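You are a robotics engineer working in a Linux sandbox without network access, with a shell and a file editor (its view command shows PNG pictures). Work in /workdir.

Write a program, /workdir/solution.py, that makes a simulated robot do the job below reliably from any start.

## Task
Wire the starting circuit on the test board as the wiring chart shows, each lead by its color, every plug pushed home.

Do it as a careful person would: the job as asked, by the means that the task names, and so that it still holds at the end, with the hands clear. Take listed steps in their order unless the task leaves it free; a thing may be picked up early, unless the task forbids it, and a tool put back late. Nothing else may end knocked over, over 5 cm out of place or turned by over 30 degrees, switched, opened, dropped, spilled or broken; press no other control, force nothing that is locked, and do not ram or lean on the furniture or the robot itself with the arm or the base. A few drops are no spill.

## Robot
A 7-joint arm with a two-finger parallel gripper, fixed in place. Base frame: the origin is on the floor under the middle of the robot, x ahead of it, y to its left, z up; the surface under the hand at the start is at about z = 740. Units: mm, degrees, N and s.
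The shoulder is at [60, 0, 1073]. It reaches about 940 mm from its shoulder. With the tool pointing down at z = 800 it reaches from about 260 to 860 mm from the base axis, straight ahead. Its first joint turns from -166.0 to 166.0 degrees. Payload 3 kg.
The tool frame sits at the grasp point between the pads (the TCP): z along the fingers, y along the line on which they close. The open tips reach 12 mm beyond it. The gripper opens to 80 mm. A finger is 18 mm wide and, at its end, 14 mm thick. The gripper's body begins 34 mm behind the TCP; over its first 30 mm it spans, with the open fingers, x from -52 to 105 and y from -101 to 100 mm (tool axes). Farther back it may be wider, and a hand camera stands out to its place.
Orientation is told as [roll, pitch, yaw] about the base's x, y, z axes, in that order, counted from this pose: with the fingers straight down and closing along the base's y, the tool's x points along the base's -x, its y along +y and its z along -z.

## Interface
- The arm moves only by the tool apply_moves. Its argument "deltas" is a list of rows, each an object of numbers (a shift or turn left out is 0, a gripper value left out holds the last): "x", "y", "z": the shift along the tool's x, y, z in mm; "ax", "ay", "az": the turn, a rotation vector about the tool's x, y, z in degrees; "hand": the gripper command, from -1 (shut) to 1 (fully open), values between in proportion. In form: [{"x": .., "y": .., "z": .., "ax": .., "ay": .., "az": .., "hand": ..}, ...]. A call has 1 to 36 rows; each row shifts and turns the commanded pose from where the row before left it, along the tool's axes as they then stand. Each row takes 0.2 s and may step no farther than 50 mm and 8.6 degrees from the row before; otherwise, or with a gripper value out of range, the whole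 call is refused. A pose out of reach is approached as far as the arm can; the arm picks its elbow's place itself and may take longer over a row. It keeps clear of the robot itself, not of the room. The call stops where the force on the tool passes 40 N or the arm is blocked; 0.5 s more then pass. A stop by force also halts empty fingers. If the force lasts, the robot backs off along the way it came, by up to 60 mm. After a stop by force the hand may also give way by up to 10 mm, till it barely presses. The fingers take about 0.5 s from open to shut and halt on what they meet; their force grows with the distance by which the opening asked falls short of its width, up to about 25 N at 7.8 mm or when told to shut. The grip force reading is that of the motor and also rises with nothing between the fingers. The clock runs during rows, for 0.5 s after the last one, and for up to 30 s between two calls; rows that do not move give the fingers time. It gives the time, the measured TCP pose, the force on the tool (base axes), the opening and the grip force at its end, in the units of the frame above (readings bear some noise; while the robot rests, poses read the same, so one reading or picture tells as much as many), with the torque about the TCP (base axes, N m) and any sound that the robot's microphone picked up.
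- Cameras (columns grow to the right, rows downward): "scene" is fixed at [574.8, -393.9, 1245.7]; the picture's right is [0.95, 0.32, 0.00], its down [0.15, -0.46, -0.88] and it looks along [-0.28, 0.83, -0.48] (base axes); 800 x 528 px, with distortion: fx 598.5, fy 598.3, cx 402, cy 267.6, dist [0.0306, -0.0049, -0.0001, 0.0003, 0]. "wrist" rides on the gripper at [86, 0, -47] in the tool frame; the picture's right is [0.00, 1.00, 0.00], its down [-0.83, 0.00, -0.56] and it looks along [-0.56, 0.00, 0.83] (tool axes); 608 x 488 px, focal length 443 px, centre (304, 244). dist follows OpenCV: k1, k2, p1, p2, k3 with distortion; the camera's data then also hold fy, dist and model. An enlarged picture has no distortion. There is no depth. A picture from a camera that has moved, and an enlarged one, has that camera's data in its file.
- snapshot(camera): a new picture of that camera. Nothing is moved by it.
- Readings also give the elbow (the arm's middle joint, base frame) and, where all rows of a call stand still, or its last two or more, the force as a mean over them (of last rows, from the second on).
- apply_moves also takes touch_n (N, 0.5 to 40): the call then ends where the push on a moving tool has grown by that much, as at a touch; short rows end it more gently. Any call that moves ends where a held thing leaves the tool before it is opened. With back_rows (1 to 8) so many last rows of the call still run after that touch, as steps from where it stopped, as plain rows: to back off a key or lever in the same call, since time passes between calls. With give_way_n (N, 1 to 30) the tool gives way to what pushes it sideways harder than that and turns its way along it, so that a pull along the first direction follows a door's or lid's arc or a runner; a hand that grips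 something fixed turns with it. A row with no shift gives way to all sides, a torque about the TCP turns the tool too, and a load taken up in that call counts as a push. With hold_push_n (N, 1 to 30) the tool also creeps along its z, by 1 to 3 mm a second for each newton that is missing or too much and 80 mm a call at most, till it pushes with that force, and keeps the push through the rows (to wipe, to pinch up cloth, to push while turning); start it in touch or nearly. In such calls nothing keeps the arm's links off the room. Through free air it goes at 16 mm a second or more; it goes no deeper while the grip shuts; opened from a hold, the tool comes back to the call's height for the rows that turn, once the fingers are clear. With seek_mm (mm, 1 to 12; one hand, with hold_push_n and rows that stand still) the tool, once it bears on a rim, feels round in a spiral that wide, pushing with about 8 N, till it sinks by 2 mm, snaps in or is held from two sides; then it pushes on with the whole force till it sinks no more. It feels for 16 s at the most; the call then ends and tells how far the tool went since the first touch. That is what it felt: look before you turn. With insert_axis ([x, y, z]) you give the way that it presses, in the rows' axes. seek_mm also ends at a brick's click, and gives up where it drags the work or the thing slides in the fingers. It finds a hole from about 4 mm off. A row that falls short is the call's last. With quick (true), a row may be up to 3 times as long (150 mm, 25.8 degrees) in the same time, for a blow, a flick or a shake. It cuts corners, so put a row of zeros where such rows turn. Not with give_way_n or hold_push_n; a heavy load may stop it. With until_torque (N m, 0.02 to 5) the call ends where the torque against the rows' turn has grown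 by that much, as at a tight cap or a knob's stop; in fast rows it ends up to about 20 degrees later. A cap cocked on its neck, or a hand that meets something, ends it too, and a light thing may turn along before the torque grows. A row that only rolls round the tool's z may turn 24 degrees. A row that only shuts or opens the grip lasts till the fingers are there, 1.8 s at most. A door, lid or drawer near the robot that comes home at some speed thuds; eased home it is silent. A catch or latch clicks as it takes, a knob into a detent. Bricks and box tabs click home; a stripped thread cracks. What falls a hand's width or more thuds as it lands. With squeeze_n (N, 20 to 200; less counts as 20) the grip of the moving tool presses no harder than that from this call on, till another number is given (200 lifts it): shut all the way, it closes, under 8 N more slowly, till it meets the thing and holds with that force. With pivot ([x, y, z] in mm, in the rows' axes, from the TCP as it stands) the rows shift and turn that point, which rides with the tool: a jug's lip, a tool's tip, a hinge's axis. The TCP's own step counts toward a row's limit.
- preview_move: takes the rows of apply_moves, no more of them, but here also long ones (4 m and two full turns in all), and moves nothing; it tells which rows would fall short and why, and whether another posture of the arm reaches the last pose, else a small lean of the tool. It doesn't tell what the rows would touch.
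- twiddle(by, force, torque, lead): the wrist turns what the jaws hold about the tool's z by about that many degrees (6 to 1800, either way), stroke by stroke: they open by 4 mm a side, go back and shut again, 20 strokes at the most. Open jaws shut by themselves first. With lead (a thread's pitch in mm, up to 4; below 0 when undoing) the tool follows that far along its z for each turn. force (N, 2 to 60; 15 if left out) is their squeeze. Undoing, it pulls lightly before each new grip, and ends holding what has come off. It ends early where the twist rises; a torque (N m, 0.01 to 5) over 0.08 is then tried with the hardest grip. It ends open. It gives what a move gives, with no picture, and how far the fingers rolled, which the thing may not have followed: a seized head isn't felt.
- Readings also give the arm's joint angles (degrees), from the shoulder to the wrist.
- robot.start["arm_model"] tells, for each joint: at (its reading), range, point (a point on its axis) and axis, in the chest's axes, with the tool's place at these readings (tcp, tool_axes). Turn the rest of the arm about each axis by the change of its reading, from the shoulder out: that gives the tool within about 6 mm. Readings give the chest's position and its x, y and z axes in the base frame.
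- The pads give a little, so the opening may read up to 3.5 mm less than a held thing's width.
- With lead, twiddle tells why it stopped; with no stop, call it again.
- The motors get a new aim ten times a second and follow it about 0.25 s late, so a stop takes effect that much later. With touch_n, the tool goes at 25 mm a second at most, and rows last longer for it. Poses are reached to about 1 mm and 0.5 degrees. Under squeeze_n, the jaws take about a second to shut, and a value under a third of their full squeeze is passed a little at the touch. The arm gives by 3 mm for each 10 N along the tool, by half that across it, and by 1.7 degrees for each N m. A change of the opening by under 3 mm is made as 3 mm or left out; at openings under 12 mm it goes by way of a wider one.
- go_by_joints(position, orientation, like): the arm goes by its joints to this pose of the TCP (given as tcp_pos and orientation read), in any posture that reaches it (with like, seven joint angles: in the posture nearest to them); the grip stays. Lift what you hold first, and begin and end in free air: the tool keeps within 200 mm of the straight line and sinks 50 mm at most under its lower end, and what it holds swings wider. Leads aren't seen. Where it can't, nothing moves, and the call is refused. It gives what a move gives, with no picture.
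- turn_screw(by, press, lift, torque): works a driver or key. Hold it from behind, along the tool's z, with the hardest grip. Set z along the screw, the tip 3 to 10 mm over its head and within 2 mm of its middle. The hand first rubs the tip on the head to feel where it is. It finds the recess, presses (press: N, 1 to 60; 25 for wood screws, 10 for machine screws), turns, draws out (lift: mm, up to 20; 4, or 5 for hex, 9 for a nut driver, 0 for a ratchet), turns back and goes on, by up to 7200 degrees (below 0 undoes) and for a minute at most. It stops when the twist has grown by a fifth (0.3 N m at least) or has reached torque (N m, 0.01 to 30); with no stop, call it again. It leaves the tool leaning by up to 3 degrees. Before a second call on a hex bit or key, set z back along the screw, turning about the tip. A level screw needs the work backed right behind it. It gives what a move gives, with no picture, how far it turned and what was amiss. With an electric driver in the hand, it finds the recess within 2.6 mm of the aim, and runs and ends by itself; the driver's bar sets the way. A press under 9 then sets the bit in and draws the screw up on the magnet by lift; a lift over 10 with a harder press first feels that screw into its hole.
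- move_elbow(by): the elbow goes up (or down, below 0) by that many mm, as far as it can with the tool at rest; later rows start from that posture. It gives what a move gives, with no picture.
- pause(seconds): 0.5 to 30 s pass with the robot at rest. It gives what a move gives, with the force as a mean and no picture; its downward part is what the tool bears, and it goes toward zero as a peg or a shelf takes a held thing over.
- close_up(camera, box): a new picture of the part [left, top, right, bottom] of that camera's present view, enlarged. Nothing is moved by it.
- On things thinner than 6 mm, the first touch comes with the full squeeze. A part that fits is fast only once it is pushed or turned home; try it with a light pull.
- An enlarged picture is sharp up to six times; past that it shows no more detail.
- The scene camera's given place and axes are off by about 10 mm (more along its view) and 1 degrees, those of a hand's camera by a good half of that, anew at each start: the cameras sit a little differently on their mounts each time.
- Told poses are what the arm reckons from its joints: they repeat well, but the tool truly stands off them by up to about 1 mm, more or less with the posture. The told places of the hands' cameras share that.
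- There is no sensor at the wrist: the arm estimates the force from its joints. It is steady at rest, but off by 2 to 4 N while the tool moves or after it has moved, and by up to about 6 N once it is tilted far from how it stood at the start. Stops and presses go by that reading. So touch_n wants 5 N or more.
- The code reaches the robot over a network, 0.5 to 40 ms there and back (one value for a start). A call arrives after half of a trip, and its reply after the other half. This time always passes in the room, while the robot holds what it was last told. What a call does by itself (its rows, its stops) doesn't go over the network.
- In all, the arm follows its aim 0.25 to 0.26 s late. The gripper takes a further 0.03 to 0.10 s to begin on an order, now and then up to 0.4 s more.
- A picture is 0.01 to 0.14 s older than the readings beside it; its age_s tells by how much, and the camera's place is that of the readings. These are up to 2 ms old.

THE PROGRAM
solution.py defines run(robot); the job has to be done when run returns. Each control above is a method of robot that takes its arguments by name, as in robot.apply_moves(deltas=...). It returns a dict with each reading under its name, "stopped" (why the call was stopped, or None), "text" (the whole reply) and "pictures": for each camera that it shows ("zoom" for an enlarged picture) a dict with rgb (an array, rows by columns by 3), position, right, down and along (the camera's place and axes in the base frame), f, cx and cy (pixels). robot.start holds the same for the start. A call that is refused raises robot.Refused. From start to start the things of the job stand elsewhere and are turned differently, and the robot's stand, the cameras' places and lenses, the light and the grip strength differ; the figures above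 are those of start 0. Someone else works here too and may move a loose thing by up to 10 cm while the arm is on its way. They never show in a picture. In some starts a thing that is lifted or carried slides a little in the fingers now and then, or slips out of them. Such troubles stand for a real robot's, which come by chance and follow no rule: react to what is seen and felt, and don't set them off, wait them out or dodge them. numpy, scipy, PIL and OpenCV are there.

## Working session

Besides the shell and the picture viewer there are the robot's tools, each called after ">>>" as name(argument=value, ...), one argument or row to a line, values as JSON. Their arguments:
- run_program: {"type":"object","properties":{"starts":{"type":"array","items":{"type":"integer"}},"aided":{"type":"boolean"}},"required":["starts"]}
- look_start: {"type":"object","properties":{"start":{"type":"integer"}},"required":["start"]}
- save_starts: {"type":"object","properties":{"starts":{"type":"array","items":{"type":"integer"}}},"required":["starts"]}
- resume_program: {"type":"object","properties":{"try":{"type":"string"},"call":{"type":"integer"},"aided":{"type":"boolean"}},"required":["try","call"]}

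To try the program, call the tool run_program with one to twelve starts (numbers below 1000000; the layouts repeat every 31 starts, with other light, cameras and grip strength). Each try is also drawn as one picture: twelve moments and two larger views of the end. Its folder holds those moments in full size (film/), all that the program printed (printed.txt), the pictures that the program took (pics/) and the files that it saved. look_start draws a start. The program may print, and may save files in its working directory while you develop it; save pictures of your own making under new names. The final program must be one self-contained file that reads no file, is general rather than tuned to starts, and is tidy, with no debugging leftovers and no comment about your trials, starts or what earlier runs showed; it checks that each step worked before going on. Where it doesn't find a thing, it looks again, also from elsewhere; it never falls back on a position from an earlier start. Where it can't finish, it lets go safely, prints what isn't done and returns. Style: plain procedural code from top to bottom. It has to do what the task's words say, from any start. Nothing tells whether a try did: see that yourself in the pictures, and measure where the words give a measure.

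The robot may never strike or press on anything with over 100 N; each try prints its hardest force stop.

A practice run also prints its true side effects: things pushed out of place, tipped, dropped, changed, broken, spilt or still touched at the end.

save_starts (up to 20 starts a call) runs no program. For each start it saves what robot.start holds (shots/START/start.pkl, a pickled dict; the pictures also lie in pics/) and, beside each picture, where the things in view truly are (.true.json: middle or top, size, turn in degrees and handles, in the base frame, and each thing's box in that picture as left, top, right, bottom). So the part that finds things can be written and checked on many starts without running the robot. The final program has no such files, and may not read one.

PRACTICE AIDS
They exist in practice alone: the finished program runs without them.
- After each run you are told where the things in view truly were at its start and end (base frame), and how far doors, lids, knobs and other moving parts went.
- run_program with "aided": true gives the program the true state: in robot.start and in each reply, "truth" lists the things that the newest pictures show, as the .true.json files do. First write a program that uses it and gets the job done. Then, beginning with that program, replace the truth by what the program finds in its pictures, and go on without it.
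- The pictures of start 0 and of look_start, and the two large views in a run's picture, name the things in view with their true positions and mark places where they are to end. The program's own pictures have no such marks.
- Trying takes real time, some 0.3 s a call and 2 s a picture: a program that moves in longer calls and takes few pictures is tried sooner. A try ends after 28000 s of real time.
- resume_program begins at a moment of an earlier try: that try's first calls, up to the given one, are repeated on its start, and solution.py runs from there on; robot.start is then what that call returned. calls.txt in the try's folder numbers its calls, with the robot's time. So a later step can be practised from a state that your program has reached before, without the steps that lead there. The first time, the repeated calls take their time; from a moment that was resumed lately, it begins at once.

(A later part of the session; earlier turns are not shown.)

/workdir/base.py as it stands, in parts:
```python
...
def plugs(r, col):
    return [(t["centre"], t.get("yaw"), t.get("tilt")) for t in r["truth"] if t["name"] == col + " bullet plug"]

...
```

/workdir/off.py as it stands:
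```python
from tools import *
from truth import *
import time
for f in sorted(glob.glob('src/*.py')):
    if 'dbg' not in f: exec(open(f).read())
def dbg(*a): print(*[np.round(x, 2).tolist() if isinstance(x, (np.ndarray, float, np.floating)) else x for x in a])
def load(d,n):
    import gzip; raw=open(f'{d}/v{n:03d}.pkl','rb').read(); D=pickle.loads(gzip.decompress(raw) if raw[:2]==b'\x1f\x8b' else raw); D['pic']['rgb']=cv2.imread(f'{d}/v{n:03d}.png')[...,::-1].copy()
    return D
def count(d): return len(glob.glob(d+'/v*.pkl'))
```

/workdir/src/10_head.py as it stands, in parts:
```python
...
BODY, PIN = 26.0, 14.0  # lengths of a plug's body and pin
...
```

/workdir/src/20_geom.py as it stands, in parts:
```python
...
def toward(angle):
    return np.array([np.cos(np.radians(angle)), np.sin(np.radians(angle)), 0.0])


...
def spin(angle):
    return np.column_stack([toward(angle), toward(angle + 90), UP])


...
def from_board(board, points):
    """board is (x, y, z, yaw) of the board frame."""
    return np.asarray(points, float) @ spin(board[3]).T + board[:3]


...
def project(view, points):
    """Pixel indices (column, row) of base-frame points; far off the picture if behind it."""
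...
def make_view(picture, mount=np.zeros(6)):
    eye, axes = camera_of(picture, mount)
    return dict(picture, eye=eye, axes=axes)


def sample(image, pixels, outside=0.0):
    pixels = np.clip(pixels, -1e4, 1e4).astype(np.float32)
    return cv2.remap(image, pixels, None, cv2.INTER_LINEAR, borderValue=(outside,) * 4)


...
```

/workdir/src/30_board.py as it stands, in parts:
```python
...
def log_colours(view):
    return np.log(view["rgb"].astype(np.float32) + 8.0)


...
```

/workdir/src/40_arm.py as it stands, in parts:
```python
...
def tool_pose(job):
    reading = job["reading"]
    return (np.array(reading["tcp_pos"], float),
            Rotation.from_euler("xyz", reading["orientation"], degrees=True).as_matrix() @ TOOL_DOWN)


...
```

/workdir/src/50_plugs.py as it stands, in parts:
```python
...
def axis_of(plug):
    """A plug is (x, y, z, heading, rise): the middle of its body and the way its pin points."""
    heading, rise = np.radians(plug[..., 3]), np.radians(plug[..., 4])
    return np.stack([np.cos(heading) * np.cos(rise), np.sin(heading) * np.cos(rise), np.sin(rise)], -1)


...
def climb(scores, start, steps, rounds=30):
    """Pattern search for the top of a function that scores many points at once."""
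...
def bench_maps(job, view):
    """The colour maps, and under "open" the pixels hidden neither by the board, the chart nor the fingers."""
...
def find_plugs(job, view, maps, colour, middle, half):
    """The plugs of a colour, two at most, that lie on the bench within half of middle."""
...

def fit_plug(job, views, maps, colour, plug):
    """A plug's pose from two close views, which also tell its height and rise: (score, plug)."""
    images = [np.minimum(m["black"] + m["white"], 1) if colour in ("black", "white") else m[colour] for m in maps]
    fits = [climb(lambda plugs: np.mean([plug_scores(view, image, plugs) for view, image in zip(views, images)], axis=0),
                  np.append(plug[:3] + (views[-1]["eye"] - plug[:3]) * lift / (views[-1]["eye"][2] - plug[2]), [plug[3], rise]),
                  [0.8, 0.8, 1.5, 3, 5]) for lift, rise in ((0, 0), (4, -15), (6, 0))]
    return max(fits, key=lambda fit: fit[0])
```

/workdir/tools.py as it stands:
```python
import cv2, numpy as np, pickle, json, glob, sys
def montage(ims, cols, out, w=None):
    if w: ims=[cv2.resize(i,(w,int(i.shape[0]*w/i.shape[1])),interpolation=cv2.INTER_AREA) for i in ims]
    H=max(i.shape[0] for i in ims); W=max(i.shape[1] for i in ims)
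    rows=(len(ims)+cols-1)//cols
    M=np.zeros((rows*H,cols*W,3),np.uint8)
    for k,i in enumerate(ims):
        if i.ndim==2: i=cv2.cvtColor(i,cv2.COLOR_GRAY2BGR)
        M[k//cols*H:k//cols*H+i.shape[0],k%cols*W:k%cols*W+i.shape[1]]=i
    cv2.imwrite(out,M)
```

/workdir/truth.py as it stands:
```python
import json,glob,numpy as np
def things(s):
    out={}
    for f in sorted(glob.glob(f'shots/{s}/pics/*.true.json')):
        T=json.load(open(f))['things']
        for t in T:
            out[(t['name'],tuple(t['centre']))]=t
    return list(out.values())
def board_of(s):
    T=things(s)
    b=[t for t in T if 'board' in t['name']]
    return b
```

```bash
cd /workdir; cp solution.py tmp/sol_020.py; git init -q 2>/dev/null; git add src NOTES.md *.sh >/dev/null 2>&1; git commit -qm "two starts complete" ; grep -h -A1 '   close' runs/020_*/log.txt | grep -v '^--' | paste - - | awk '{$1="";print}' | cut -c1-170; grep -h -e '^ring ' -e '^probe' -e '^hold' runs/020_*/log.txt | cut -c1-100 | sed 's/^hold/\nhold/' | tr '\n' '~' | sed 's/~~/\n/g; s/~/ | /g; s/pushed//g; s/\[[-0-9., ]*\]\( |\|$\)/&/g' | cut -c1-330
```

```text
 0.98 [336.49, -78.53, 9.44] -84.58 rise 7.19 way 0 true [8.18, -1.35, -3.73] 746.0 90 [740.0, 752.0]
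 0.99 [343.1, -20.8, 9.62] -11.02 rise 11.56 way 0 true [6.41, -0.43, -3.92] 746.0 90 [740.0, 752.0]
 0.99 [-374.99, -133.83, 8.19] -80.83 rise 6.88 way 0 true [7.91, -0.96, -2.48] 746.0 90 [740.0, 752.0]
 0.99 [238.74, -79.63, 6.91] -13.89 rise -10.62 way 0 true [6.85, 0.06, -0.2] 747.0 83 [738.0, 755.0]
 1.0 [284.39, -74.25, 8.97] -8.71 rise 6.88 way 0 true [7.19, -0.91, -3.26] 746.0 90 [740.0, 752.0]
 0.95 [-215.78, -34.18, 7.72] -74.96 rise 0.94 way 139 true [6.06, 0.69, -2.01] 746.0 90 [740.0, 752.0]
 0.99 [-258.73, -45.87, 9.69] -70.39 rise 9.38 way 9 true [7.27, 0.35, -3.98] 746.0 90 [740.0, 752.0]
 0.99 [336.32, -130.49, 10.0] 6.36 rise 10.0 way 0 true [6.65, -0.89, -4.29] 746.0 90 [740.0, 752.0]
 0.99 [-264.4, -87.38, 8.31] -75.58 rise 6.56 way 0 true [8.12, 0.82, -2.61] 746.0 90 [740.0, 752.0]
 0.99 [-374.71, -124.74, 6.59] -173.71 rise 5.31 way 0 true [8.58, 0.56, -0.89] 746.0 90 [740.0, 752.0]
 0.98 [288.12, 25.46, 6.97] -88.64 rise -6.25 way 0 true [6.94, 0.18, -1.26] 746.0 90 [740.0, 752.0]
 0.98 [332.88, -54.97, 8.69] -15.02 rise -8.44 way 0 true [5.33, -0.04, -1.98] 747.0 80 [738.0, 756.0]
 0.99 [260.39, -164.71, 10.19] -101.62 rise 8.12 way 0 true [6.03, -0.83, -2.97] 746.0 90 [740.0, 752.0]
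 0.98 [326.5, 39.38, 9.03] 6.07 rise -2.81 way 0 true [5.82, 1.61, -0.81] 747.0 83 [738.0, 755.0]
 0.98 [325.34, 38.95, 11.78] 7.07 rise -20.0 way 0 true [4.24, 2.15, -2.56] 748.0 70 [735.0, 762.0]
 0.98 [-363.34, -17.12, 4.44] -120.31 rise -4.69 way 130 true [6.5, 0.06, 2.78] 746.0 90 [740.0, 752.0]
 1.0 [-403.88, -88.01, 9.34] -132.24 rise 7.81 way 0 true [6.39, -2.14, -2.12] 746.0 90 [740.0, 752.0]
 0.99 [299.74, -54.0, 12.31] -0.56 rise -8.75 way 0 true [6.11, 0.23, -3.09] 748.0 74 [736.0, 759.0]
 0.98 [-215.84, -103.39, 7.19] -105.24 rise 6.88 way 0 true [6.69, 0.14, 0.03] 746.0 90 [740.0, 752.0]
 0.99 [-228.66, -151.89, 10.09] -130.43 rise 7.19 way 0 true [6.38, -0.34, -2.87] 746.0 90 [740.0, 752.0]
 0.99 [349.06, 81.01, 8.19] 5.76 rise 6.56 way 0 true [7.4, 2.26, -0.97] 746.0 90 [740.0, 752.0]
 0.99 [-301.34, -135.77, 8.84] -88.49 rise 6.56 way 0 true [5.8, -1.86, -1.62] 746.0 90 [740.0, 752.0]
 0.99 [-381.95, -134.96, 8.12] 175.69 rise 6.25 way 0 true [8.13, -0.61, -0.91] 746.0 90 [740.0, 752.0]
 0.96 [159.74, -137.82, 6.41] -57.87 rise 1.56 way 0 true [6.44, 2.23, 0.81] 746.0 90 [740.0, 752.0]
 0.97 [259.33, -181.98, 8.31] -12.56 rise 2.5 way 0 true [5.91, 1.52, -1.09] 746.0 90 [740.0, 752.0]
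 0.98 [304.17, -10.95, 9.62] -92.24 rise 5.62 way 0 true [6.1, 0.55, -2.41] 746.0 90 [740.0, 752.0]
 0.98 [345.75, 6.79, 5.66] -103.08 rise -3.12 way 0 true [7.32, -1.07, 0.03] 746.0 90 [740.0, 752.0]
 0.99 [301.26, -72.73, 9.34] -99.27 rise 6.56 way 0 true [7.38, -0.18, -3.66] 746.0 90 [740.0, 752.0]
 0.99 [333.16, -46.62, 8.5] -18.77 rise 8.12 way 0 true [6.29, -1.0, -2.82] 746.0 90 [740.0, 752.0]
 0.99 [-389.72, -145.33, 9.22] -68.39 rise 8.75 way 0 true [7.35, -1.22, -3.53] 746.0 90 [740.0, 752.0]
 0.99 [268.59, -109.36, 11.88] -21.14 rise 2.19 way 0 true [7.08, -2.15, -5.19] 747.0 83 [738.0, 755.0]
 0.99 [257.39, -99.14, 11.84] -49.08 rise -4.38 way 0 true [7.64, -1.86, -5.16] 747.0 77 [737.0, 758.0]
 1.0 [254.21, -98.93, 12.5] -53.83 rise -15.62 way 0 true [5.18, -1.52, -4.82] 748.0 70 [735.0, 761.0]
 0.99 [269.25, -98.85, 10.38] -59.95 rise 8.44 way 0 true [6.87, -1.26, -2.69] 748.0 90 [740.0, 755.0]
 0.99 [-266.04, -110.32, 8.69] -71.08 rise 7.81 way 0 true [7.36, -0.03, -3.0] 746.0 90 [740.0, 752.0]
 0.98 [251.88, 193.64, 6.72] 101.3 rise 4.38 way 132 true [6.56, 0.12, -1.03] 746.0 90 [740.0, 752.0]
 0.96 [374.04, -33.84, 10.62] 28.48 rise 5.0 way 0 true [6.32, -0.45, -2.94] 748.0 90 [740.0, 756.0]
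 0.99 [-275.45, -32.21, 7.47] -76.77 rise 5.62 way 0 true [7.53, 0.17, -1.78] 746.0 90 [740.0, 752.0]
 0.99 [-391.01, -127.98, 9.22] 174.17 rise 8.75 way 0 true [6.93, 1.29, -3.53] 746.0 90 [740.0, 752.0]
 | hold 0.73 [20.88, -0.19, -9.5] | ring 0.8700000047683716 [-0.95, -0.55, 0.0] | probe BRAKE IN [0.52, -0.73, -0.97]  23.13     snap [-1.6, -2.1, 9.1]
hold 0.69 [18.76, -0.01, -9.5] | ring 0.7300000190734863 [-0.8, -0.39, 0.0] | probe KEY S [-0.23, 0.06, 13.65]  7.55   [-2.4, -2.6, 11.7] | probe KEY S [-2.49, 0.67, 13.85]  6.05   [-2.7, -3.0, 11.3] | probe KEY S [-3.44, 0.08, 13.65]  6.65   [-2.4, -1.7, 9.6] | probe KEY S [2.83, -0.47, -0.15]  20.85    snap [-2.2, -4.8, 13.6]
hold 0.77 [19.22, 0.16, -9.5] | ring 0.8199999928474426 [-1.31, 0.05, 0.0] | probe SOLENOID COIL [-0.06, 0.36, 0.79]  20.59    snap [-1.1, -4.2, 12.4]
hold 0.71 [19.43, -0.74, -9.5] | ring 0.8600000143051147 [-0.33, 0.11, 0.0] | probe BLADE OUT [-0.41, 0.59, 13.78]  6.78   [-0.7, -3.9, 12.4] | probe BLADE OUT [-1.31, -0.04, 13.78]  6.58   [-1.1, -4.2, 14.0] | probe BLADE OUT [-4.03, 0.37, 13.58]  6.88   [-1.8, -2.7, 8.9] | probe BLADE OUT [2.38, 0.11, -0.22]  20.48    snap [1.
hold 0.74 [20.4, -0.34, -9.5] | ring 0.8999999761581421 [-0.58, 0.18, 0.0] | probe BRAKE OUT [-1.25, 0.02, 14.01]  6.41   [-1.7, -1.5, 12.2] | probe BRAKE OUT [-3.4, 0.61, 14.01]  5.91   [-1.7, 0.0, 9.4] | probe BRAKE OUT [2.38, 0.21, 0.01]  20.51    snap [1.0, -1.9, 12.7]
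hold 0.74 [19.26, -0.64, -9.5] | ring 0.7599999904632568 [-1.15, 0.08, 0.0] | probe BLADE IN [-0.2, 0.95, 14.24]  6.44   [-2.6, -4.0, 13.9] | probe BLADE IN [-2.38, -0.09, 13.74]  6.84   [-0.3, -2.8, 11.6] | probe BLADE IN [2.47, 0.41, 0.24]  20.44    snap [0.4, -1.4, 14.6]
hold 0.77 [20.31, -0.57, -9.5] | ring 0.8899999856948853 [-0.67, -0.0, 0.0] | probe KEY B [0.64, 0.26, 0.09]  19.79    snap [3.1, -2.0, 12.3]
hold 0.77 [21.33, -0.61, -9.5] | ring 0.8700000047683716 [-0.27, 0.1, 0.0] | probe BATTERY + [-0.99, -0.02, 12.87]  7.17   [-0.1, -2.8, 9.7] | probe BATTERY + [-1.23, 0.12, 0.07]  22.47     snap [1.5, 0.3, 17.0]
hold 0.75 [19.35, 0.19, -9.5] | ring 0.800000011920929 [-1.28, 0.05, 0.0] | probe SOLENOID GND [-0.74, 0.32, 14.56]  6.46   [-3.2, -3.0, 10.4] | probe SOLENOID GND [-0.66, 0.44, 0.06]  22.76     snap [-0.1, -2.6, 13.9]
hold 0.74 [17.42, -0.28, -9.5] | ring 0.8199999928474426 [-0.1, -0.15, 0.0] | probe BATTERY - [1.36, 0.27, -0.21]  23.39     snap [1.3, -3.5, 16.0]
hold 0.76 [20.95, 0.45, -9.5] | ring 0.0 [0.0, 0.0, 0.0] | probe BRAKE IN [-0.81, 0.56, 14.17]  7.47   [-3.5, 0.7, 13.8] | probe BRAKE IN [-3.42, 0.01, 13.97]  6.17   [-3.7, 0.8, 14.2] | probe BRAKE IN [2.17, 0.08, 0.47]  20.77    snap [-1.5, -1.4, 17.1]
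hold 0.67 [15.68, -0.45, -9.5] | ring 0.7300000190734863 [-1.94, -0.05, 0.0] | probe KEY S [-0.91, -0.4, 6.84]  23.04      [-3.0, 2.3, 16.9]
hold 0.66 [15.48, -0.21, -9.5] | ring 0.0 [0.0, 0.0, 0.0] | probe KEY S [-1.21, -0.25, 6.84]  23.14      [-4.3, -0.5, 22.5]
hold 0.69 [17.94, -0.19, -9.5] | ring 0.7599999904632568 [-0.71, 0.02, 0.0] | probe KEY S [0.09, 0.26, 0.18]  20.68    snap [-4.8, -3.1, 15.8]
hold 0.77 [20.36, -0.38, -9.5] | ring 0.0 [0.0, 0.0, 0.0] | probe SOLENOID COIL [0.36, -0.06, 0.26]  20.76    snap [2.8, -3.5, 11.3]
hold 0.68 [18.67, -0.43, -9.5] | ring 0.0 [0.0, 0.0, 0.0] | probe BLADE OUT [-0.71, -0.75, 14.95]  6.65   [-0.9, -3.0, 12.9] | probe BLADE OUT [-2.32, 0.33, 14.65]  6.25   [-0.1, -4.6, 14.5] | probe BLADE OUT [4.08, -0.45, 0.65]  20.45    snap [4.2, -1.0, 11.1]
hold 0.76 [19.88, 0.24, -9.5] | ring 0.8899999856948853 [-1.28, -0.09, 0.0] | probe BRAKE OUT [-0.33, 0.22, 14.04]  6.64   [-3.3, -1.4, 12.8] | probe BRAKE OUT [-2.64, -0.81, 14.24]  6.34   [-4.1, 0.0, 14.0] | probe BRAKE OUT [-4.0, 0.79, 14.34]  6.04   [-3.5, 1.3, 15.1] | probe BRAKE OUT [1.47, 0.08, 0.54]  19.54    snap [-3.6,
hold 0.77 [19.89, -0.45, -9.5] | ring 0.0 [0.0, 0.0, 0.0] | probe BLADE IN [-0.1, -0.18, 0.63]  20.03    snap [0.6, -4.0, 13.6]
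hold 0.77 [19.75, -0.2, -9.5] | ring 0.9200000166893005 [-1.38, -0.36, 0.0] | probe KEY B [0.1, -0.36, 0.67]  20.27    snap [1.5, -2.5, 13.0]
hold 0.77 [20.93, -0.58, -9.5] | ring 0.9200000166893005 [-0.62, -0.17, 0.0] | probe BATTERY + [-0.55, -0.19, 0.59]  19.99    snap [-2.2, -3.9, 12.0]
hold 0.77 [18.89, -0.63, -9.5] | ring 0.0 [0.0, 0.0, 0.0] | probe SOLENOID GND [-0.83, -0.06, 0.13]  20.43    snap [-3.8, -4.5, 10.5]
hold 0.76 [19.45, -0.52, -9.5] | ring 0.8600000143051147 [-1.34, -0.1, 0.0] | probe BATTERY - [-0.8, 0.45, 14.27]  6.87   [-2.3, -2.2, 9.0] | probe BATTERY - [-3.2, 0.34, 14.47]  6.47   [-3.2, -2.3, 8.3] | probe BATTERY - [1.84, 0.17, 0.47]  20.17    snap [0.0, -2.0, 10.7]
hold 0.76 [19.91, 0.77, -9.5] | ring 0.8999999761581421 [0.08, 0.13, 0.0] | probe BRAKE IN [-1.07, -0.25, 13.47]  6.57   [-3.5, -1.2, 10.5] | probe BRAKE IN [-3.16, 0.44, 13.27]  6.47   [-3.0, -0.9, 10.1] | probe BRAKE IN [1.27, 0.4, -0.63]  20.37    snap [-3.2, -3.1, 11.7]
hold 0.75 [18.92, 0.48, -9.5] | ring 0.7599999904632568 [-0.1, -0.09, 0.0] | probe KEY S [-0.27, 0.16, 12.47]  6.97   [-0.9, -5.4, 8.4] | probe KEY S [-3.11, -0.23, 13.67]  6.47   [-3.9, -3.5, 9.8] | probe KEY S [0.91, -0.15, -0.43]  20.67    snap [-0.4, -3.1, 15.4]
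hold 0.77 [19.72, 0.24, -9.5] | ring 0.8799999952316284 [0.83, -0.05, 0.0] | probe SOLENOID COIL [1.6, -0.02, -0.24]  24.76      snap [-0.8, 0.0, 21.5]
hold 0.58 [19.08, 0.51, -9.5] | ring 0.6000000238418579 [0.35, -0.06, 0.0] | probe BLADE OUT [-0.61, -0.14, 13.3]  6.2   [-0.6, -2.6, 10.1] | probe BLADE OUT [-2.33, -0.13, 13.4]  6.7   [-2.2, -1.8, 10.3] | probe BLADE OUT [-4.26, 0.36, 13.1]  6.2   [-0.5, -1.7, 9.9] | probe BLADE OUT [1.55, -0.1, 13.4]  6.3   [-2.5, -1.4, 9.5] 
hold 0.61 [18.51, 0.33, -9.5] | ring 0.8500000238418579 [1.12, 0.1, 0.0] | probe BLADE OUT [-0.69, -0.39, 12.97]  6.67   [0.5, -1.8, 8.2] | probe BLADE OUT [-2.04, 0.14, 12.87]  6.77   [-0.2, -2.4, 8.2] | probe BLADE OUT [-3.81, 0.23, 12.57]  6.17   [0.0, -2.8, 8.3] | probe BLADE OUT [1.98, -0.72, 12.57]  5.77   [-1.8, -2.0, 8.2
hold 0.75 [20.34, 0.24, -9.5] | ring 0.07999999821186066 [5.26, -0.37, 0.0] | probe BLADE OUT [-1.45, 0.95, 13.54]  6.84   [-2.4, -3.7, 13.7] | probe BLADE OUT [0.39, -0.45, 13.54]  6.64   [-2.9, -3.1, 13.1] | probe BLADE OUT [-3.19, -0.39, 13.14]  7.14   [-2.5, -4.2, 13.7] | probe BLADE OUT [-5.46, 0.58, 13.14]  6.94   [-1.8, -
hold 0.75 [19.27, 0.33, -9.5] | ring 0.7799999713897705 [0.59, 0.26, 0.0] | probe BLADE OUT [-0.46, -0.72, 13.51]  6.61   [-1.6, -2.6, 8.1] | probe BLADE OUT [-2.04, 0.14, 13.31]  6.31   [-2.4, -1.4, 9.4] | probe BLADE OUT [-4.29, 0.39, 13.31]  6.31   [-1.3, -2.1, 9.0] | probe BLADE OUT [3.93, 0.16, 5.11]  23.01      [-3.1, -2.8
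hold 0.76 [19.43, -0.07, -9.5] | ring 0.7099999785423279 [0.47, 0.22, 0.0] | probe BLADE OUT [-0.7, -0.42, 13.95]  6.85   [-2.5, -3.6, 10.9] | probe BLADE OUT [-2.6, 0.2, 13.45]  6.55   [-2.1, -2.8, 13.3] | probe BLADE OUT [3.19, 0.47, 0.15]  20.35    snap [-0.3, 1.2, 14.2]
hold 0.75 [20.19, 0.93, -9.5] | ring 0.8999999761581421 [-0.54, 0.3, 0.0] | probe BRAKE OUT [-1.94, 0.39, 12.89]  5.49   [-0.9, -0.3, 7.0] | probe BRAKE OUT [0.23, -0.47, 13.99]  6.39   [-3.3, -1.9, 13.8] | probe BRAKE OUT [-3.15, 0.6, 10.09]  10.59    [-1.8, -4.5, 13.4] | probe BRAKE OUT [-2.77, 1.22, 4.29]  23.49      [-9.1, -
hold 0.73 [18.04, 0.21, -9.5] | ring 0.9100000262260437 [0.12, -0.01, 0.0] | probe BRAKE OUT [-1.13, 0.05, 14.14]  6.84   [-3.5, -3.4, 16.1] | probe BRAKE OUT [-2.51, 0.18, 4.74]  22.74      [-8.8, -4.2, 34.0]
hold 0.77 [19.58, 0.08, -9.5] | ring 0.9200000166893005 [0.24, 0.12, 0.0] | probe BRAKE OUT [-0.36, 0.17, -0.1]  20.8    snap [-1.6, -4.2, 12.7]
hold 0.76 [20.12, 0.4, -9.5] | ring 0.0 [0.0, 0.0, 0.0] | probe BLADE IN [-0.8, -0.35, 13.57]  6.47   [-1.4, -2.1, 11.2] | probe BLADE IN [-2.64, 0.41, 13.17]  6.67   [-2.5, -2.4, 10.9] | probe BLADE IN [1.32, -0.31, 13.57]  6.97   [-3.2, -3.1, 14.9] | probe BLADE IN [-4.32, 0.12, 13.17]  6.37   [-4.4, -2.9, 10.4] | probe BLADE 
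hold 0.75 [21.47, -0.49, -9.5] | ring 0.8700000047683716 [1.71, 0.01, 0.0] | probe KEY B [-0.12, -0.16, -0.78]  21.12    snap [1.1, 0.0, 12.9]
hold 0.77 [20.95, -0.2, -9.5] | ring 0.0 [0.0, 0.0, 0.0] | probe BATTERY + [1.19, 0.14, -0.67]  22.83     snap [0.4, 1.6, 14.7] | bash: git: command not found
```

```bash
cd /workdir && cp -r src tmp/src_020 && cat > t_close.py <<'E'
from off import *
import re
cases=[]
for d in sorted(glob.glob(sys.argv[1])):
    L=open(d+'/log.txt').read().split('\n'); pics=[]; col=None
    for i,l in enumerate(L):
        if l.startswith('   pic'): pics.append(int(l.split()[1]))
        if l.startswith('== wire'): col=l.split()[2]
        if l.startswith('   close'):
            nums=[float(x) for x in re.findall(r'-?\d+\.?\d*',l)]; tn=[float(x) for x in re.findall(r'-?\d+\.?\d*',L[i+1])]
            A,B=load(d,pics[-2]),load(d,pics[-1]); job=B['job']
            fitted=np.append(from_board(job['board'],nums[1:4]),[nums[4]+job['board'][3],nums[5]])
            centre=fitted[:3]+spin(fitted[3])@tn[:3]
            cases.append(dict(d=d,n=pics[-1],col=col,views=[A['pic'],B['pic']],job=job,fitted=fitted,centre=centre,tilt=tn[4],foot=tn[5:7]))
pickle.dump(cases,open('tmp/close.pkl','wb'))
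ims=[]
for c in [cases[i] for i in (0,1,3,4,10,14,17,21)]:
    for v in c['views']:
        p=project(v,c['fitted'][:3]).astype(int); im=cv2.copyMakeBorder(v['rgb'][...,::-1],100,100,100,100,0)[p[1]+20:p[1]+180,p[0]+40:p[0]+160]
        ims.append(cv2.resize(im,None,fx=1.6,fy=1.6,interpolation=cv2.INTER_CUBIC))
montage(ims,8,'tmp/m1.png')
E
python t_close.py 'runs/020_*'
```

```text
Traceback (most recent call last):
  File "/workdir/t_close.py", line 19, in <module>
    p=project(v,c['fitted'][:3]).astype(int); im=cv2.copyMakeBorder(v['rgb'][...,::-1],100,100,100,100,0)[p[1]+20:p[1]+180,p[0]+40:p[0]+160]
      ~~~~~~~^^^^^^^^^^^^^^^^^^^
  File "<string>", line 47, in project
KeyError: 'eye'
```

View /workdir/tmp/m1.png

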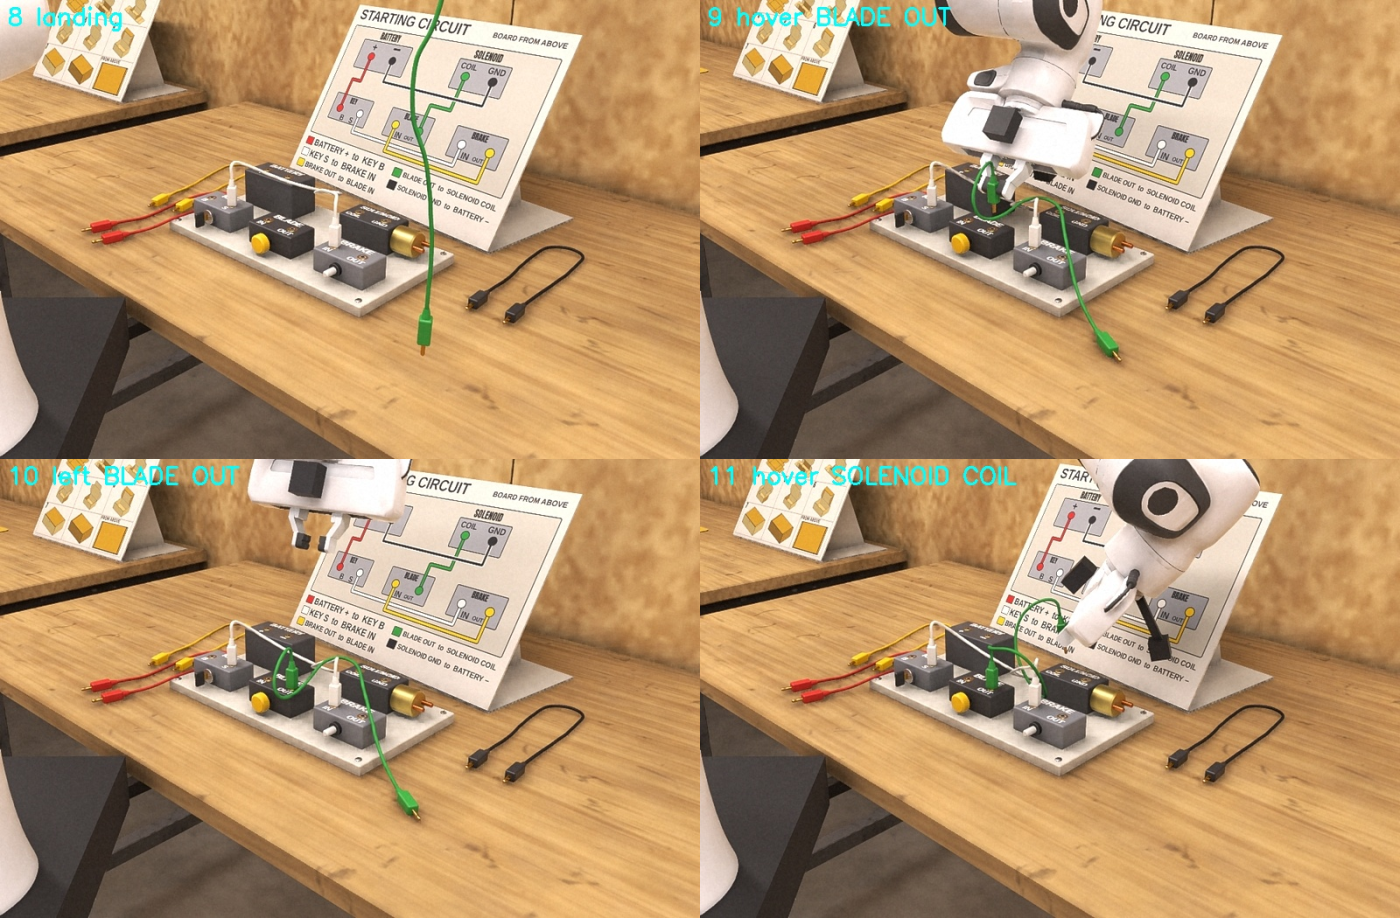

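```bash
cd /workdir && cat >> off.py <<'E'
def view_of(D):
    r=D['reading']; return make_view(dict(D['pic'],tool=tool_pose(dict(reading=r)),opening=r['grip_width']),D['job']['mount'])
E
sed -i "s/views=\[A\['pic'\],B\['pic'\]\]/views=[view_of(A),view_of(B)]/" t_close.py && python t_close.py 'runs/020_*' && echo ok
```

```text
ok
```

View /workdir/tmp/m1.png

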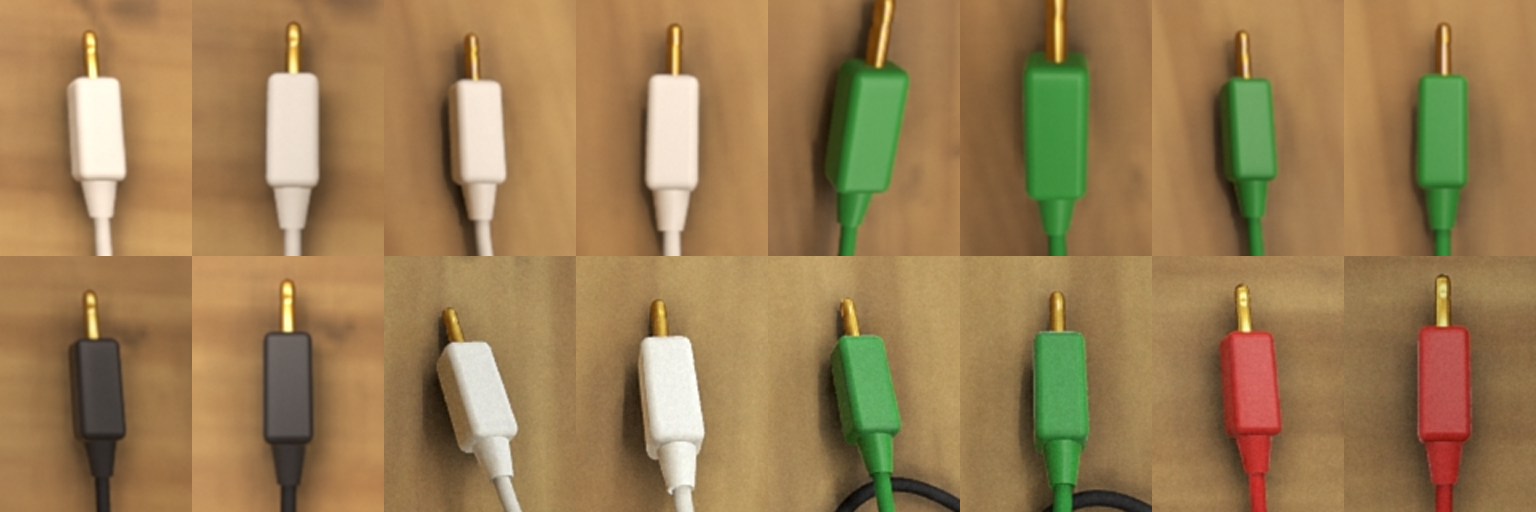

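```bash
cd /workdir && python - <<'E'
p='src/50_plugs.py'; s=open(p).read()
s=s[:s.index('def fit_plug')]
s+='''def plug_outline():
    """Rows (along, across, outward along, outward across, on the body's side, on its end) round a plug."""
    rows = [(t, 2, 0, 1, 0, 0) for t in np.arange(16, 25, 0.7)]
    rows += [(BODY / 2 + PIN - 2 + 2 * np.cos(a), 2 * np.sin(a), np.cos(a), np.sin(a), 0, 0) for a in (0.2, 0.6, 1.0)]
    rows += [(t, np.interp(t, [-23, -13], [2.75, 4.25]), 0, 1, 0, 0) for t in np.arange(-22.4, -15, 0.6)]
    rows += [(t, 0, 0, 1, 1, 0) for t in np.arange(-9, 10, 1.5)]
    rows += [(BODY / 2, y, 1, 0, 0, 1) for y in (2.8, 3.3, 3.8, 4.3)]
    return np.vstack([rows, np.array(rows) * [1, -1, 1, -1, -1, 1]]).T


def fit_plug(views, plug):
    """A plug's pose, with its height and rise, from its outline in two close views: (score, plug)."""
    along, across, out_along, out_across, on_side, on_end = plug_outline()
    images = [cv2.GaussianBlur(log_colours(view), (0, 0), 0.6) for view in views]

    def scores(plugs):
        axes, total = axis_of(plugs), 0.0
        for view, image in zip(views, images):
            rays = plugs[:, :3] - view["eye"]
            sides = np.cross(axes, rays)
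            slant = np.abs((axes * rays).sum(1)) / np.linalg.norm(sides, axis=1)
            sides /= np.linalg.norm(sides, axis=1, keepdims=True)
            half = 1.5 + 4.5 * (np.abs(sides[:, 2]) + np.sqrt(1 - sides[:, 2] ** 2))
            inner, outer = (sample(image, project(view, plugs[:, None, :3]
                                                  + (along + gap * out_along + 4.5 * np.outer(slant, on_end))[..., None] * axes[:, None]
                                                  + (across + gap * out_across + np.outer(half, on_side))[..., None] * sides[:, None]))
                            for gap in (-0.5, 0.5))
            total = total + np.sqrt(np.linalg.norm(inner - outer, axis=2)).mean(1)
        return total / len(views)

    sight = (views[-1]["eye"] - plug[:3]) / (views[-1]["eye"][2] - plug[2])
    starts = np.array([[*(plug[:3] + lift * sight + slide * toward(plug[3])), plug[3] + turn, rise] for lift in range(-2, 15, 2)
                       for slide in (-2, -1, 0, 1, 2) for turn in (-2, 0, 2) for rise in range(-30, 21, 5)])
    return max((climb(scores, start, [0.4, 0.4, 1, 1, 2.5]) for start in starts[np.argsort(-scores(starts))[:3]]), key=lambda fit: fit[0])
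'''
open(p,'w').write(s)
E
cat > t_close2.py <<'E'
from off import *
dbg=lambda *a:None
cases=pickle.load(open('tmp/close.pkl','rb')); R=[]
for i,c in enumerate(cases):
    v=c['views'][1]; job=c['job']
    if 'near' not in c: c['near']=min(find_plugs(job,v,bench_maps(job,v),c['col'],c['fitted'],30),key=lambda p:np.linalg.norm(p[:3]-c['fitted'][:3]))
    t=time.time(); s,f=fit_plug(c['views'],c['near']); t=time.time()-t
    e=(c['centre']-f[:3]-7*axis_of(f))@spin(f[3]); e0=(c['centre']-c['near'][:3]-7*axis_of(c['near']))@spin(f[3])
    R.append([*e,f[4]-(c['tilt']-90),*e0[:2],f[2]-job['board'][2]])
    print(i,c['col'][:3],'%.2f'%s,'z %.1f rise %.1f'%(f[2]-job['board'][2],f[4]),'true',c['tilt']-90,'err',e.round(1),'' if c['foot'][1]==752 else c['foot'])
pickle.dump(cases,open('tmp/close.pkl','wb'))
R=np.array(R); print(np.median(R,0).round(2),R.std(0).round(2),t)
E
python t_close2.py
```

```text
   plug white 0.99 [336.09, -79.86, 7.0] -85.71
0 whi 0.88 z 5.9 rise -1.7 true 0.0 err [ 0.4 -0.9  0. ] 
   plug white 0.99 [342.57, -20.8, 7.0] -11.21
1 whi 0.92 z 5.6 rise -0.2 true 0.0 err [-0.9 -0.4  0.2] 
   plug green 0.99 [-375.76, -134.31, 7.0] -82.58
2 gre 0.69 z 3.4 rise -6.9 true 0.0 err [ 0.4 -0.2  3.1] 
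   plug green 0.96 [239.58, -79.94, 7.0] -13.39
3 gre 0.77 z 4.1 rise -15.5 true -7.0 err [ 0.4 -0.2  4.5] [738.0, 755.0]
   plug green 0.99 [284.77, -74.63, 7.0] -9.33
4 gre 0.71 z 2.5 rise -7.0 true 0.0 err [ 0.1 -0.9  4.1] 
   plug yellow 0.96 [-214.94, -33.43, 7.0] -73.39
5 yel 0.87 z 5.8 rise 0.3 true 0.0 err [ 1.3 -0.1 -0.1] 
   plug yellow 0.99 [-257.24, -46.29, 7.0] -67.02
6 yel 0.81 z 4.2 rise -8.4 true 0.0 err [-0.6 -1.1  2.5] 
   plug yellow 0.99 [337.38, -130.75, 7.0] 5.92
7 yel 0.79 z 4.4 rise -6.4 true 0.0 err [-1.1 -0.3  2.1] 
   plug red 0.99 [-263.74, -87.25, 7.0] -74.02
8 red 0.73 z 4.2 rise -7.0 true 0.0 err [-0.  -0.4  2.4] 
   plug red 0.99 [-374.89, -125.47, 7.0] -172.21
9 red 0.74 z 2.6 rise -2.8 true 0.0 err [ 1.  -0.5  3.5] 
   plug black 0.98 [288.14, 25.25, 7.0] -86.33
10 bla 0.78 z 4.1 rise -6.2 true 0.0 err [0.5 0.1 2.4] 
   plug black 0.98 [332.86, -54.69, 7.0] -14.64
11 bla 0.78 z 3.8 rise -16.6 true -10.0 err [-0.9 -1.   5. ] [738.0, 756.0]
   plug white 0.99 [259.59, -165.9, 7.0] -102.81
12 whi 0.96 z 6.4 rise -0.3 true 0.0 err [-1.7  0.   0.9] 
   plug white 0.99 [326.61, 40.05, 7.0] 8.32
13 whi 0.96 z 6.8 rise -7.3 true -7.0 err [-0.5  0.8  2.3] [738.0, 755.0]
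   plug white 0.98 [325.52, 38.49, 7.0] 8.32
14 whi 0.85 z 9.9 rise -19.1 true -20.0 err [-0.5  0.4  1.6] [735.0, 762.0]
   plug green 0.98 [-363.98, -18.38, 7.0] -119.93
15 gre 0.86 z 5.7 rise 0.6 true 0.0 err [-0.9 -0.9  1.5] 
   plug green 0.99 [-404.28, -87.35, 7.0] -134.12
16 gre 0.75 z 6.1 rise 1.2 true 0.0 err [-1.2 -1.2  1. ] 
   plug green 0.99 [299.22, -54.89, 7.0] -1.81
17 gre 0.74 z 8.5 rise -18.1 true -16.0 err [-0.7  1.1  2.9] [736.0, 759.0]
   plug yellow 0.98 [-215.37, -104.54, 7.0] -102.49
   plug yellow 0.98 [-257.38, -94.17, 7.0] -102.18
18 yel 0.89 z 5.4 rise 1.4 true 0.0 err [-1.  -0.8  1.6] 
   plug yellow 0.99 [-228.2, -152.09, 7.0] -129.43
19 yel 0.85 z 5.5 rise -4.5 true 0.0 err [-1.3 -1.   2.3] 
   plug yellow 0.99 [349.77, 81.35, 7.0] 6.76
20 yel 0.89 z 5.0 rise -4.4 true 0.0 err [-1.   1.4  2.8] 
   plug red 0.99 [-302.07, -135.97, 7.0] -90.18
   plug red 0.99 [-345.69, -136.99, 7.0] -90.49
21 red 0.74 z 5.4 rise -4.8 true 0.0 err [-2.3 -0.8  2.4] 
   plug red 0.99 [-382.55, -135.56, 7.0] 176.94
22 red 0.79 z 5.8 rise 0.2 true 0.0 err [-0.2 -1.6  1.4] 
   plug black 0.96 [160.13, -138.04, 7.0] -56.37
   plug black 0.7 [159.25, -98.04, 7.0] -2.43
23 bla 0.81 z 5.4 rise 0.8 true 0.0 err [-0.4  1.2  1.7] 
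   plug black 0.98 [259.79, -181.91, 7.0] -12.56
24 bla 0.81 z 5.2 rise 2.5 true 0.0 err [-0.6  1.1  1.7] 
   plug black 0.98 [303.77, -11.75, 7.0] -92.99
25 bla 0.72 z 5.1 rise -5.5 true 0.0 err [-1.7  0.5  2.8] 
   plug white 0.98 [345.48, 6.15, 7.0] -103.7
26 whi 1.00 z 6.2 rise 0.5 true 0.0 err [ 0.6 -0.3 -0.6] 
   plug white 0.99 [302.32, -73.26, 7.0] -96.83
27 whi 0.95 z 6.5 rise 0.5 true 0.0 err [-0.3 -0.6 -0.9] 
   plug white 0.99 [333.23, -46.95, 7.0] -19.39
28 whi 0.97 z 5.4 rise 0.3 true 0.0 err [-0.3 -1.1  0.3] 
   plug green 0.99 [-390.58, -145.66, 7.0] -70.33
29 gre 0.72 z 5.3 rise 0.3 true 0.0 err [-0.5 -0.   0.3] 
   plug green 0.99 [268.61, -110.32, 7.0] -22.64
30 gre 0.74 z 7.9 rise -5.5 true -7.0 err [-0.5 -1.3 -0.6] [738.0, 755.0]
   plug green 0.99 [257.06, -100.09, 7.0] -51.02
31 gre 0.71 z 8.7 rise -11.6 true -13.0 err [ 0.2 -0.8 -0.6] [737.0, 758.0]
   plug green 0.95 [251.29, -96.1, 7.0] -54.14
32 gre 0.77 z 9.3 rise -24.1 true -20.0 err [-0.3 -0.7  1.2] [735.0, 761.0]
   plug green 0.99 [269.15, -99.27, 7.0] -60.52
33 gre 0.63 z 3.0 rise -2.7 true 0.0 err [-1.7 -0.2  5. ] [740.0, 755.0]
   plug yellow 0.99 [-265.4, -110.43, 7.0] -70.64
34 yel 0.84 z 5.1 rise 0.5 true 0.0 err [-0.8 -0.5  0.5] 
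   plug yellow 0.99 [251.43, 193.42, 7.0] 102.8
35 yel 0.92 z 5.4 rise 2.0 true 0.0 err [-1.1 -0.3  0. ] 
   plug yellow 0.95 [374.44, -33.71, 7.0] 28.3
36 yel 0.77 z 8.5 rise 0.6 true 0.0 err [-0.9 -1.2 -0.9] [740.0, 756.0]
   plug red 0.99 [-274.85, -32.14, 7.0] -75.64
37 red 0.70 z 4.3 rise -0.2 true 0.0 err [-0.8 -0.4  1.4] 
   plug red 0.99 [-391.22, -128.62, 7.0] 176.05
38 red 0.81 z 5.8 rise 0.8 true 0.0 err [-1.1  0.3 -0.2] 
[-0.58 -0.41  1.57 -0.16 -0.35 -0.49  5.44] [0.76 0.74 1.58 3.3  0.96 0.95 1.71] 0.258899450302124
```

```bash
cd /workdir && cat > t_close3.py <<'E'
from off import *
cases=pickle.load(open('tmp/close.pkl','rb')); ims=[]
along, across, out_along, out_across, on_side, on_end = plug_outline()
for i in eval(sys.argv[1]):
    c=cases[i]; s,f=fit_plug(c['views'],c['near'])
    for v in c['views']:
        a=axis_of(f); ray=f[:3]-v['eye']; sd=np.cross(a,ray); sl=abs(a@ray)/np.linalg.norm(sd); sd/=np.linalg.norm(sd); half=1.5+4.5*(abs(sd[2])+np.sqrt(1-sd[2]**2))
        P=project(v,f[:3]+np.outer(along+4.5*sl*on_end,a)+np.outer(across+half*on_side,sd))
        p=project(v,f[:3]).astype(int); x0,y0=p[0]-32,p[1]-80; K=5
        im=cv2.resize(v['rgb'][y0:y0+160,x0:x0+64,::-1],None,fx=K,fy=K,interpolation=cv2.INTER_CUBIC)
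        for q in (P-[x0,y0]+.5)*K: cv2.circle(im,tuple(np.rint(q).astype(int)),1,(255,255,0),-1)
        ims.append(im)
montage(ims,len(ims),'tmp/m1.png')
E
python t_close3.py "[4,8]"
```

```text
(no output)
```

View /workdir/tmp/m1.png

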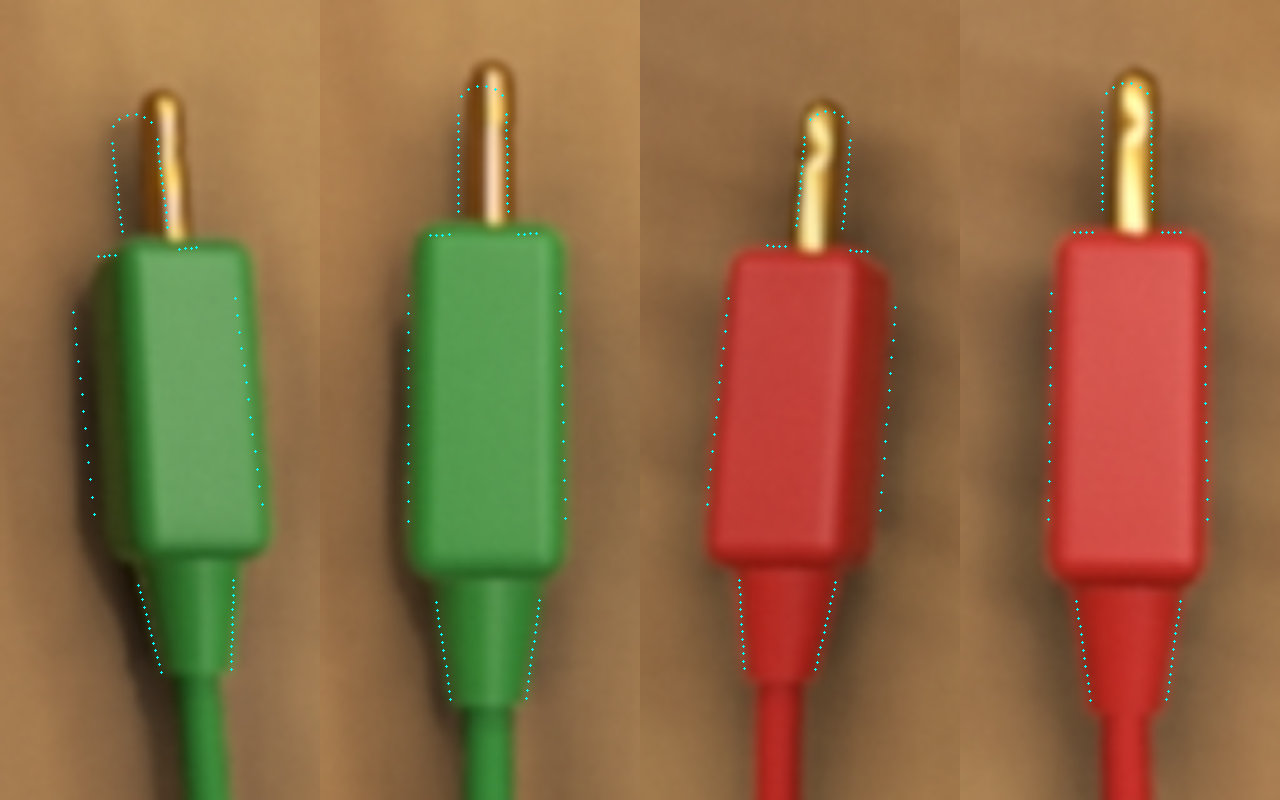

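```bash
cd /workdir && python - <<'E'
p='src/50_plugs.py'; s=open(p).read()
s=s.replace('''    images = [cv2.GaussianBlur(log_colours(view), (0, 0), 0.6) for view in views]
''','''    images = [cv2.GaussianBlur(-np.diff(log_colours(view), axis=2), (0, 0), 0.7) for view in views]
''').replace('''            total = total + np.sqrt(np.linalg.norm(inner - outer, axis=2)).mean(1)
''','''            steps = np.where(along > 14, np.maximum((inner - outer) @ [0.3, 1.0], 0), np.linalg.norm(inner - outer, axis=2))
            total = total + np.sqrt(steps).mean(1)
''').replace("for gap in (-0.5, 0.5))","for gap in (-0.6, 0.6))")
open(p,'w').write(s)
E
python t_close2.py | cut -c1-60 | paste - - 
```

```text
0 whi 0.51 z 6.5 rise -1.4 true 0.0 err [ 0.4 -0.6 -0.6] 	1 whi 0.53 z 6.1 rise -1.9 true 0.0 err [-0.9 -0.4 -0.1] 
2 gre 0.74 z 5.3 rise 0.5 true 0.0 err [ 0.4 -0.6  0.3] 	3 gre 0.81 z 7.1 rise -7.2 true -7.0 err [-0.8 -0.2  0.5] [7
4 gre 0.73 z 6.3 rise 0.8 true 0.0 err [-0.3 -0.4 -0.7] 	5 yel 0.87 z 5.9 rise -2.5 true 0.0 err [ 0.6 -0.1  0.1] 
6 yel 0.77 z 5.8 rise -0.8 true 0.0 err [-0.6 -0.7 -0. ] 	7 yel 0.77 z 5.4 rise -0.2 true 0.0 err [-1.2 -0.3  0.3] 
8 red 0.72 z 5.9 rise 0.5 true 0.0 err [ 0.   0.  -0.3] 	9 red 0.73 z 4.1 rise 0.2 true 0.0 err [ 0.2 -0.4  1.6] 
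10 bla 0.45 z 4.3 rise 3.3 true 0.0 err [ 0.1 -0.2  1. ] 	11 bla 0.47 z 5.1 rise -6.4 true -10.0 err [-1.2 -0.5  2.4] 
12 whi 0.55 z 6.9 rise 0.2 true 0.0 err [-1.6  0.1  0.3] 	13 whi 0.58 z 7.0 rise -7.5 true -7.0 err [-0.5  0.8  2.1] [
14 whi 0.52 z 9.4 rise -19.7 true -20.0 err [-1.2  0.9  2.2]	15 gre 0.85 z 5.7 rise -1.6 true 0.0 err [-1.4 -0.9  1.7] 
16 gre 0.81 z 6.1 rise 1.2 true 0.0 err [-1.3 -1.3  0.9] 	17 gre 0.75 z 8.9 rise -15.3 true -16.0 err [-0.5  1.2  2.1]
18 yel 0.73 z 5.4 rise 0.6 true 0.0 err [-1.2 -0.8  1.7] 	19 yel 0.78 z 6.3 rise 0.0 true 0.0 err [-1.5 -1.   0.9] 
20 yel 0.83 z 6.4 rise -1.2 true 0.0 err [-1.2  1.8  1. ] 	21 red 0.74 z 6.4 rise 0.6 true 0.0 err [-2.2 -1.   0.8] 
22 red 0.78 z 5.9 rise -0.2 true 0.0 err [-0.1 -1.5  1.4] 	23 bla 0.56 z 5.8 rise -0.6 true 0.0 err [-1.3  1.2  1.5] 
24 bla 0.54 z 5.1 rise 3.1 true 0.0 err [-1.   1.2  1.8] 	25 bla 0.51 z 6.2 rise 1.1 true 0.0 err [-1.3  0.5  0.8] 
26 whi 0.60 z 6.4 rise -2.2 true 0.0 err [ 0.1 -0.5 -0.4] 	27 whi 0.57 z 6.4 rise -1.4 true 0.0 err [-0.4 -0.7 -0.6] 
28 whi 0.58 z 5.6 rise -0.8 true 0.0 err [-0.5 -1.1  0.2] 	29 gre 0.77 z 5.5 rise 0.0 true 0.0 err [-0.5 -0.2  0.2] 
30 gre 0.81 z 7.7 rise -6.1 true -7.0 err [-0.6 -1.2 -0.3] [	31 gre 0.80 z 8.4 rise -12.8 true -13.0 err [-0.  -0.8 -0.1]
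32 gre 0.85 z 10.4 rise -19.7 true -20.0 err [-0.7 -0.8 -0.3	33 gre 0.69 z 7.1 rise 0.3 true 0.0 err [-0.9 -0.7  0.5] [74
34 yel 0.72 z 5.7 rise -2.2 true 0.0 err [-1.  -0.8  0.3] 	35 yel 0.70 z 4.1 rise 0.0 true 0.0 err [-1.5 -0.9  1.6] 
36 yel 0.78 z 8.4 rise -0.3 true 0.0 err [-1.  -0.4 -0.7] [7	37 red 0.76 z 5.5 rise 0.3 true 0.0 err [-0.5 -0.5  0.2] 
38 red 0.80 z 5.5 rise -0.5 true 0.0 err [-1.1  0.2  0.2] 	[-0.75 -0.46  0.34  0.   -0.36 -0.48  6.06] [0.64 0.76 0.89 
```

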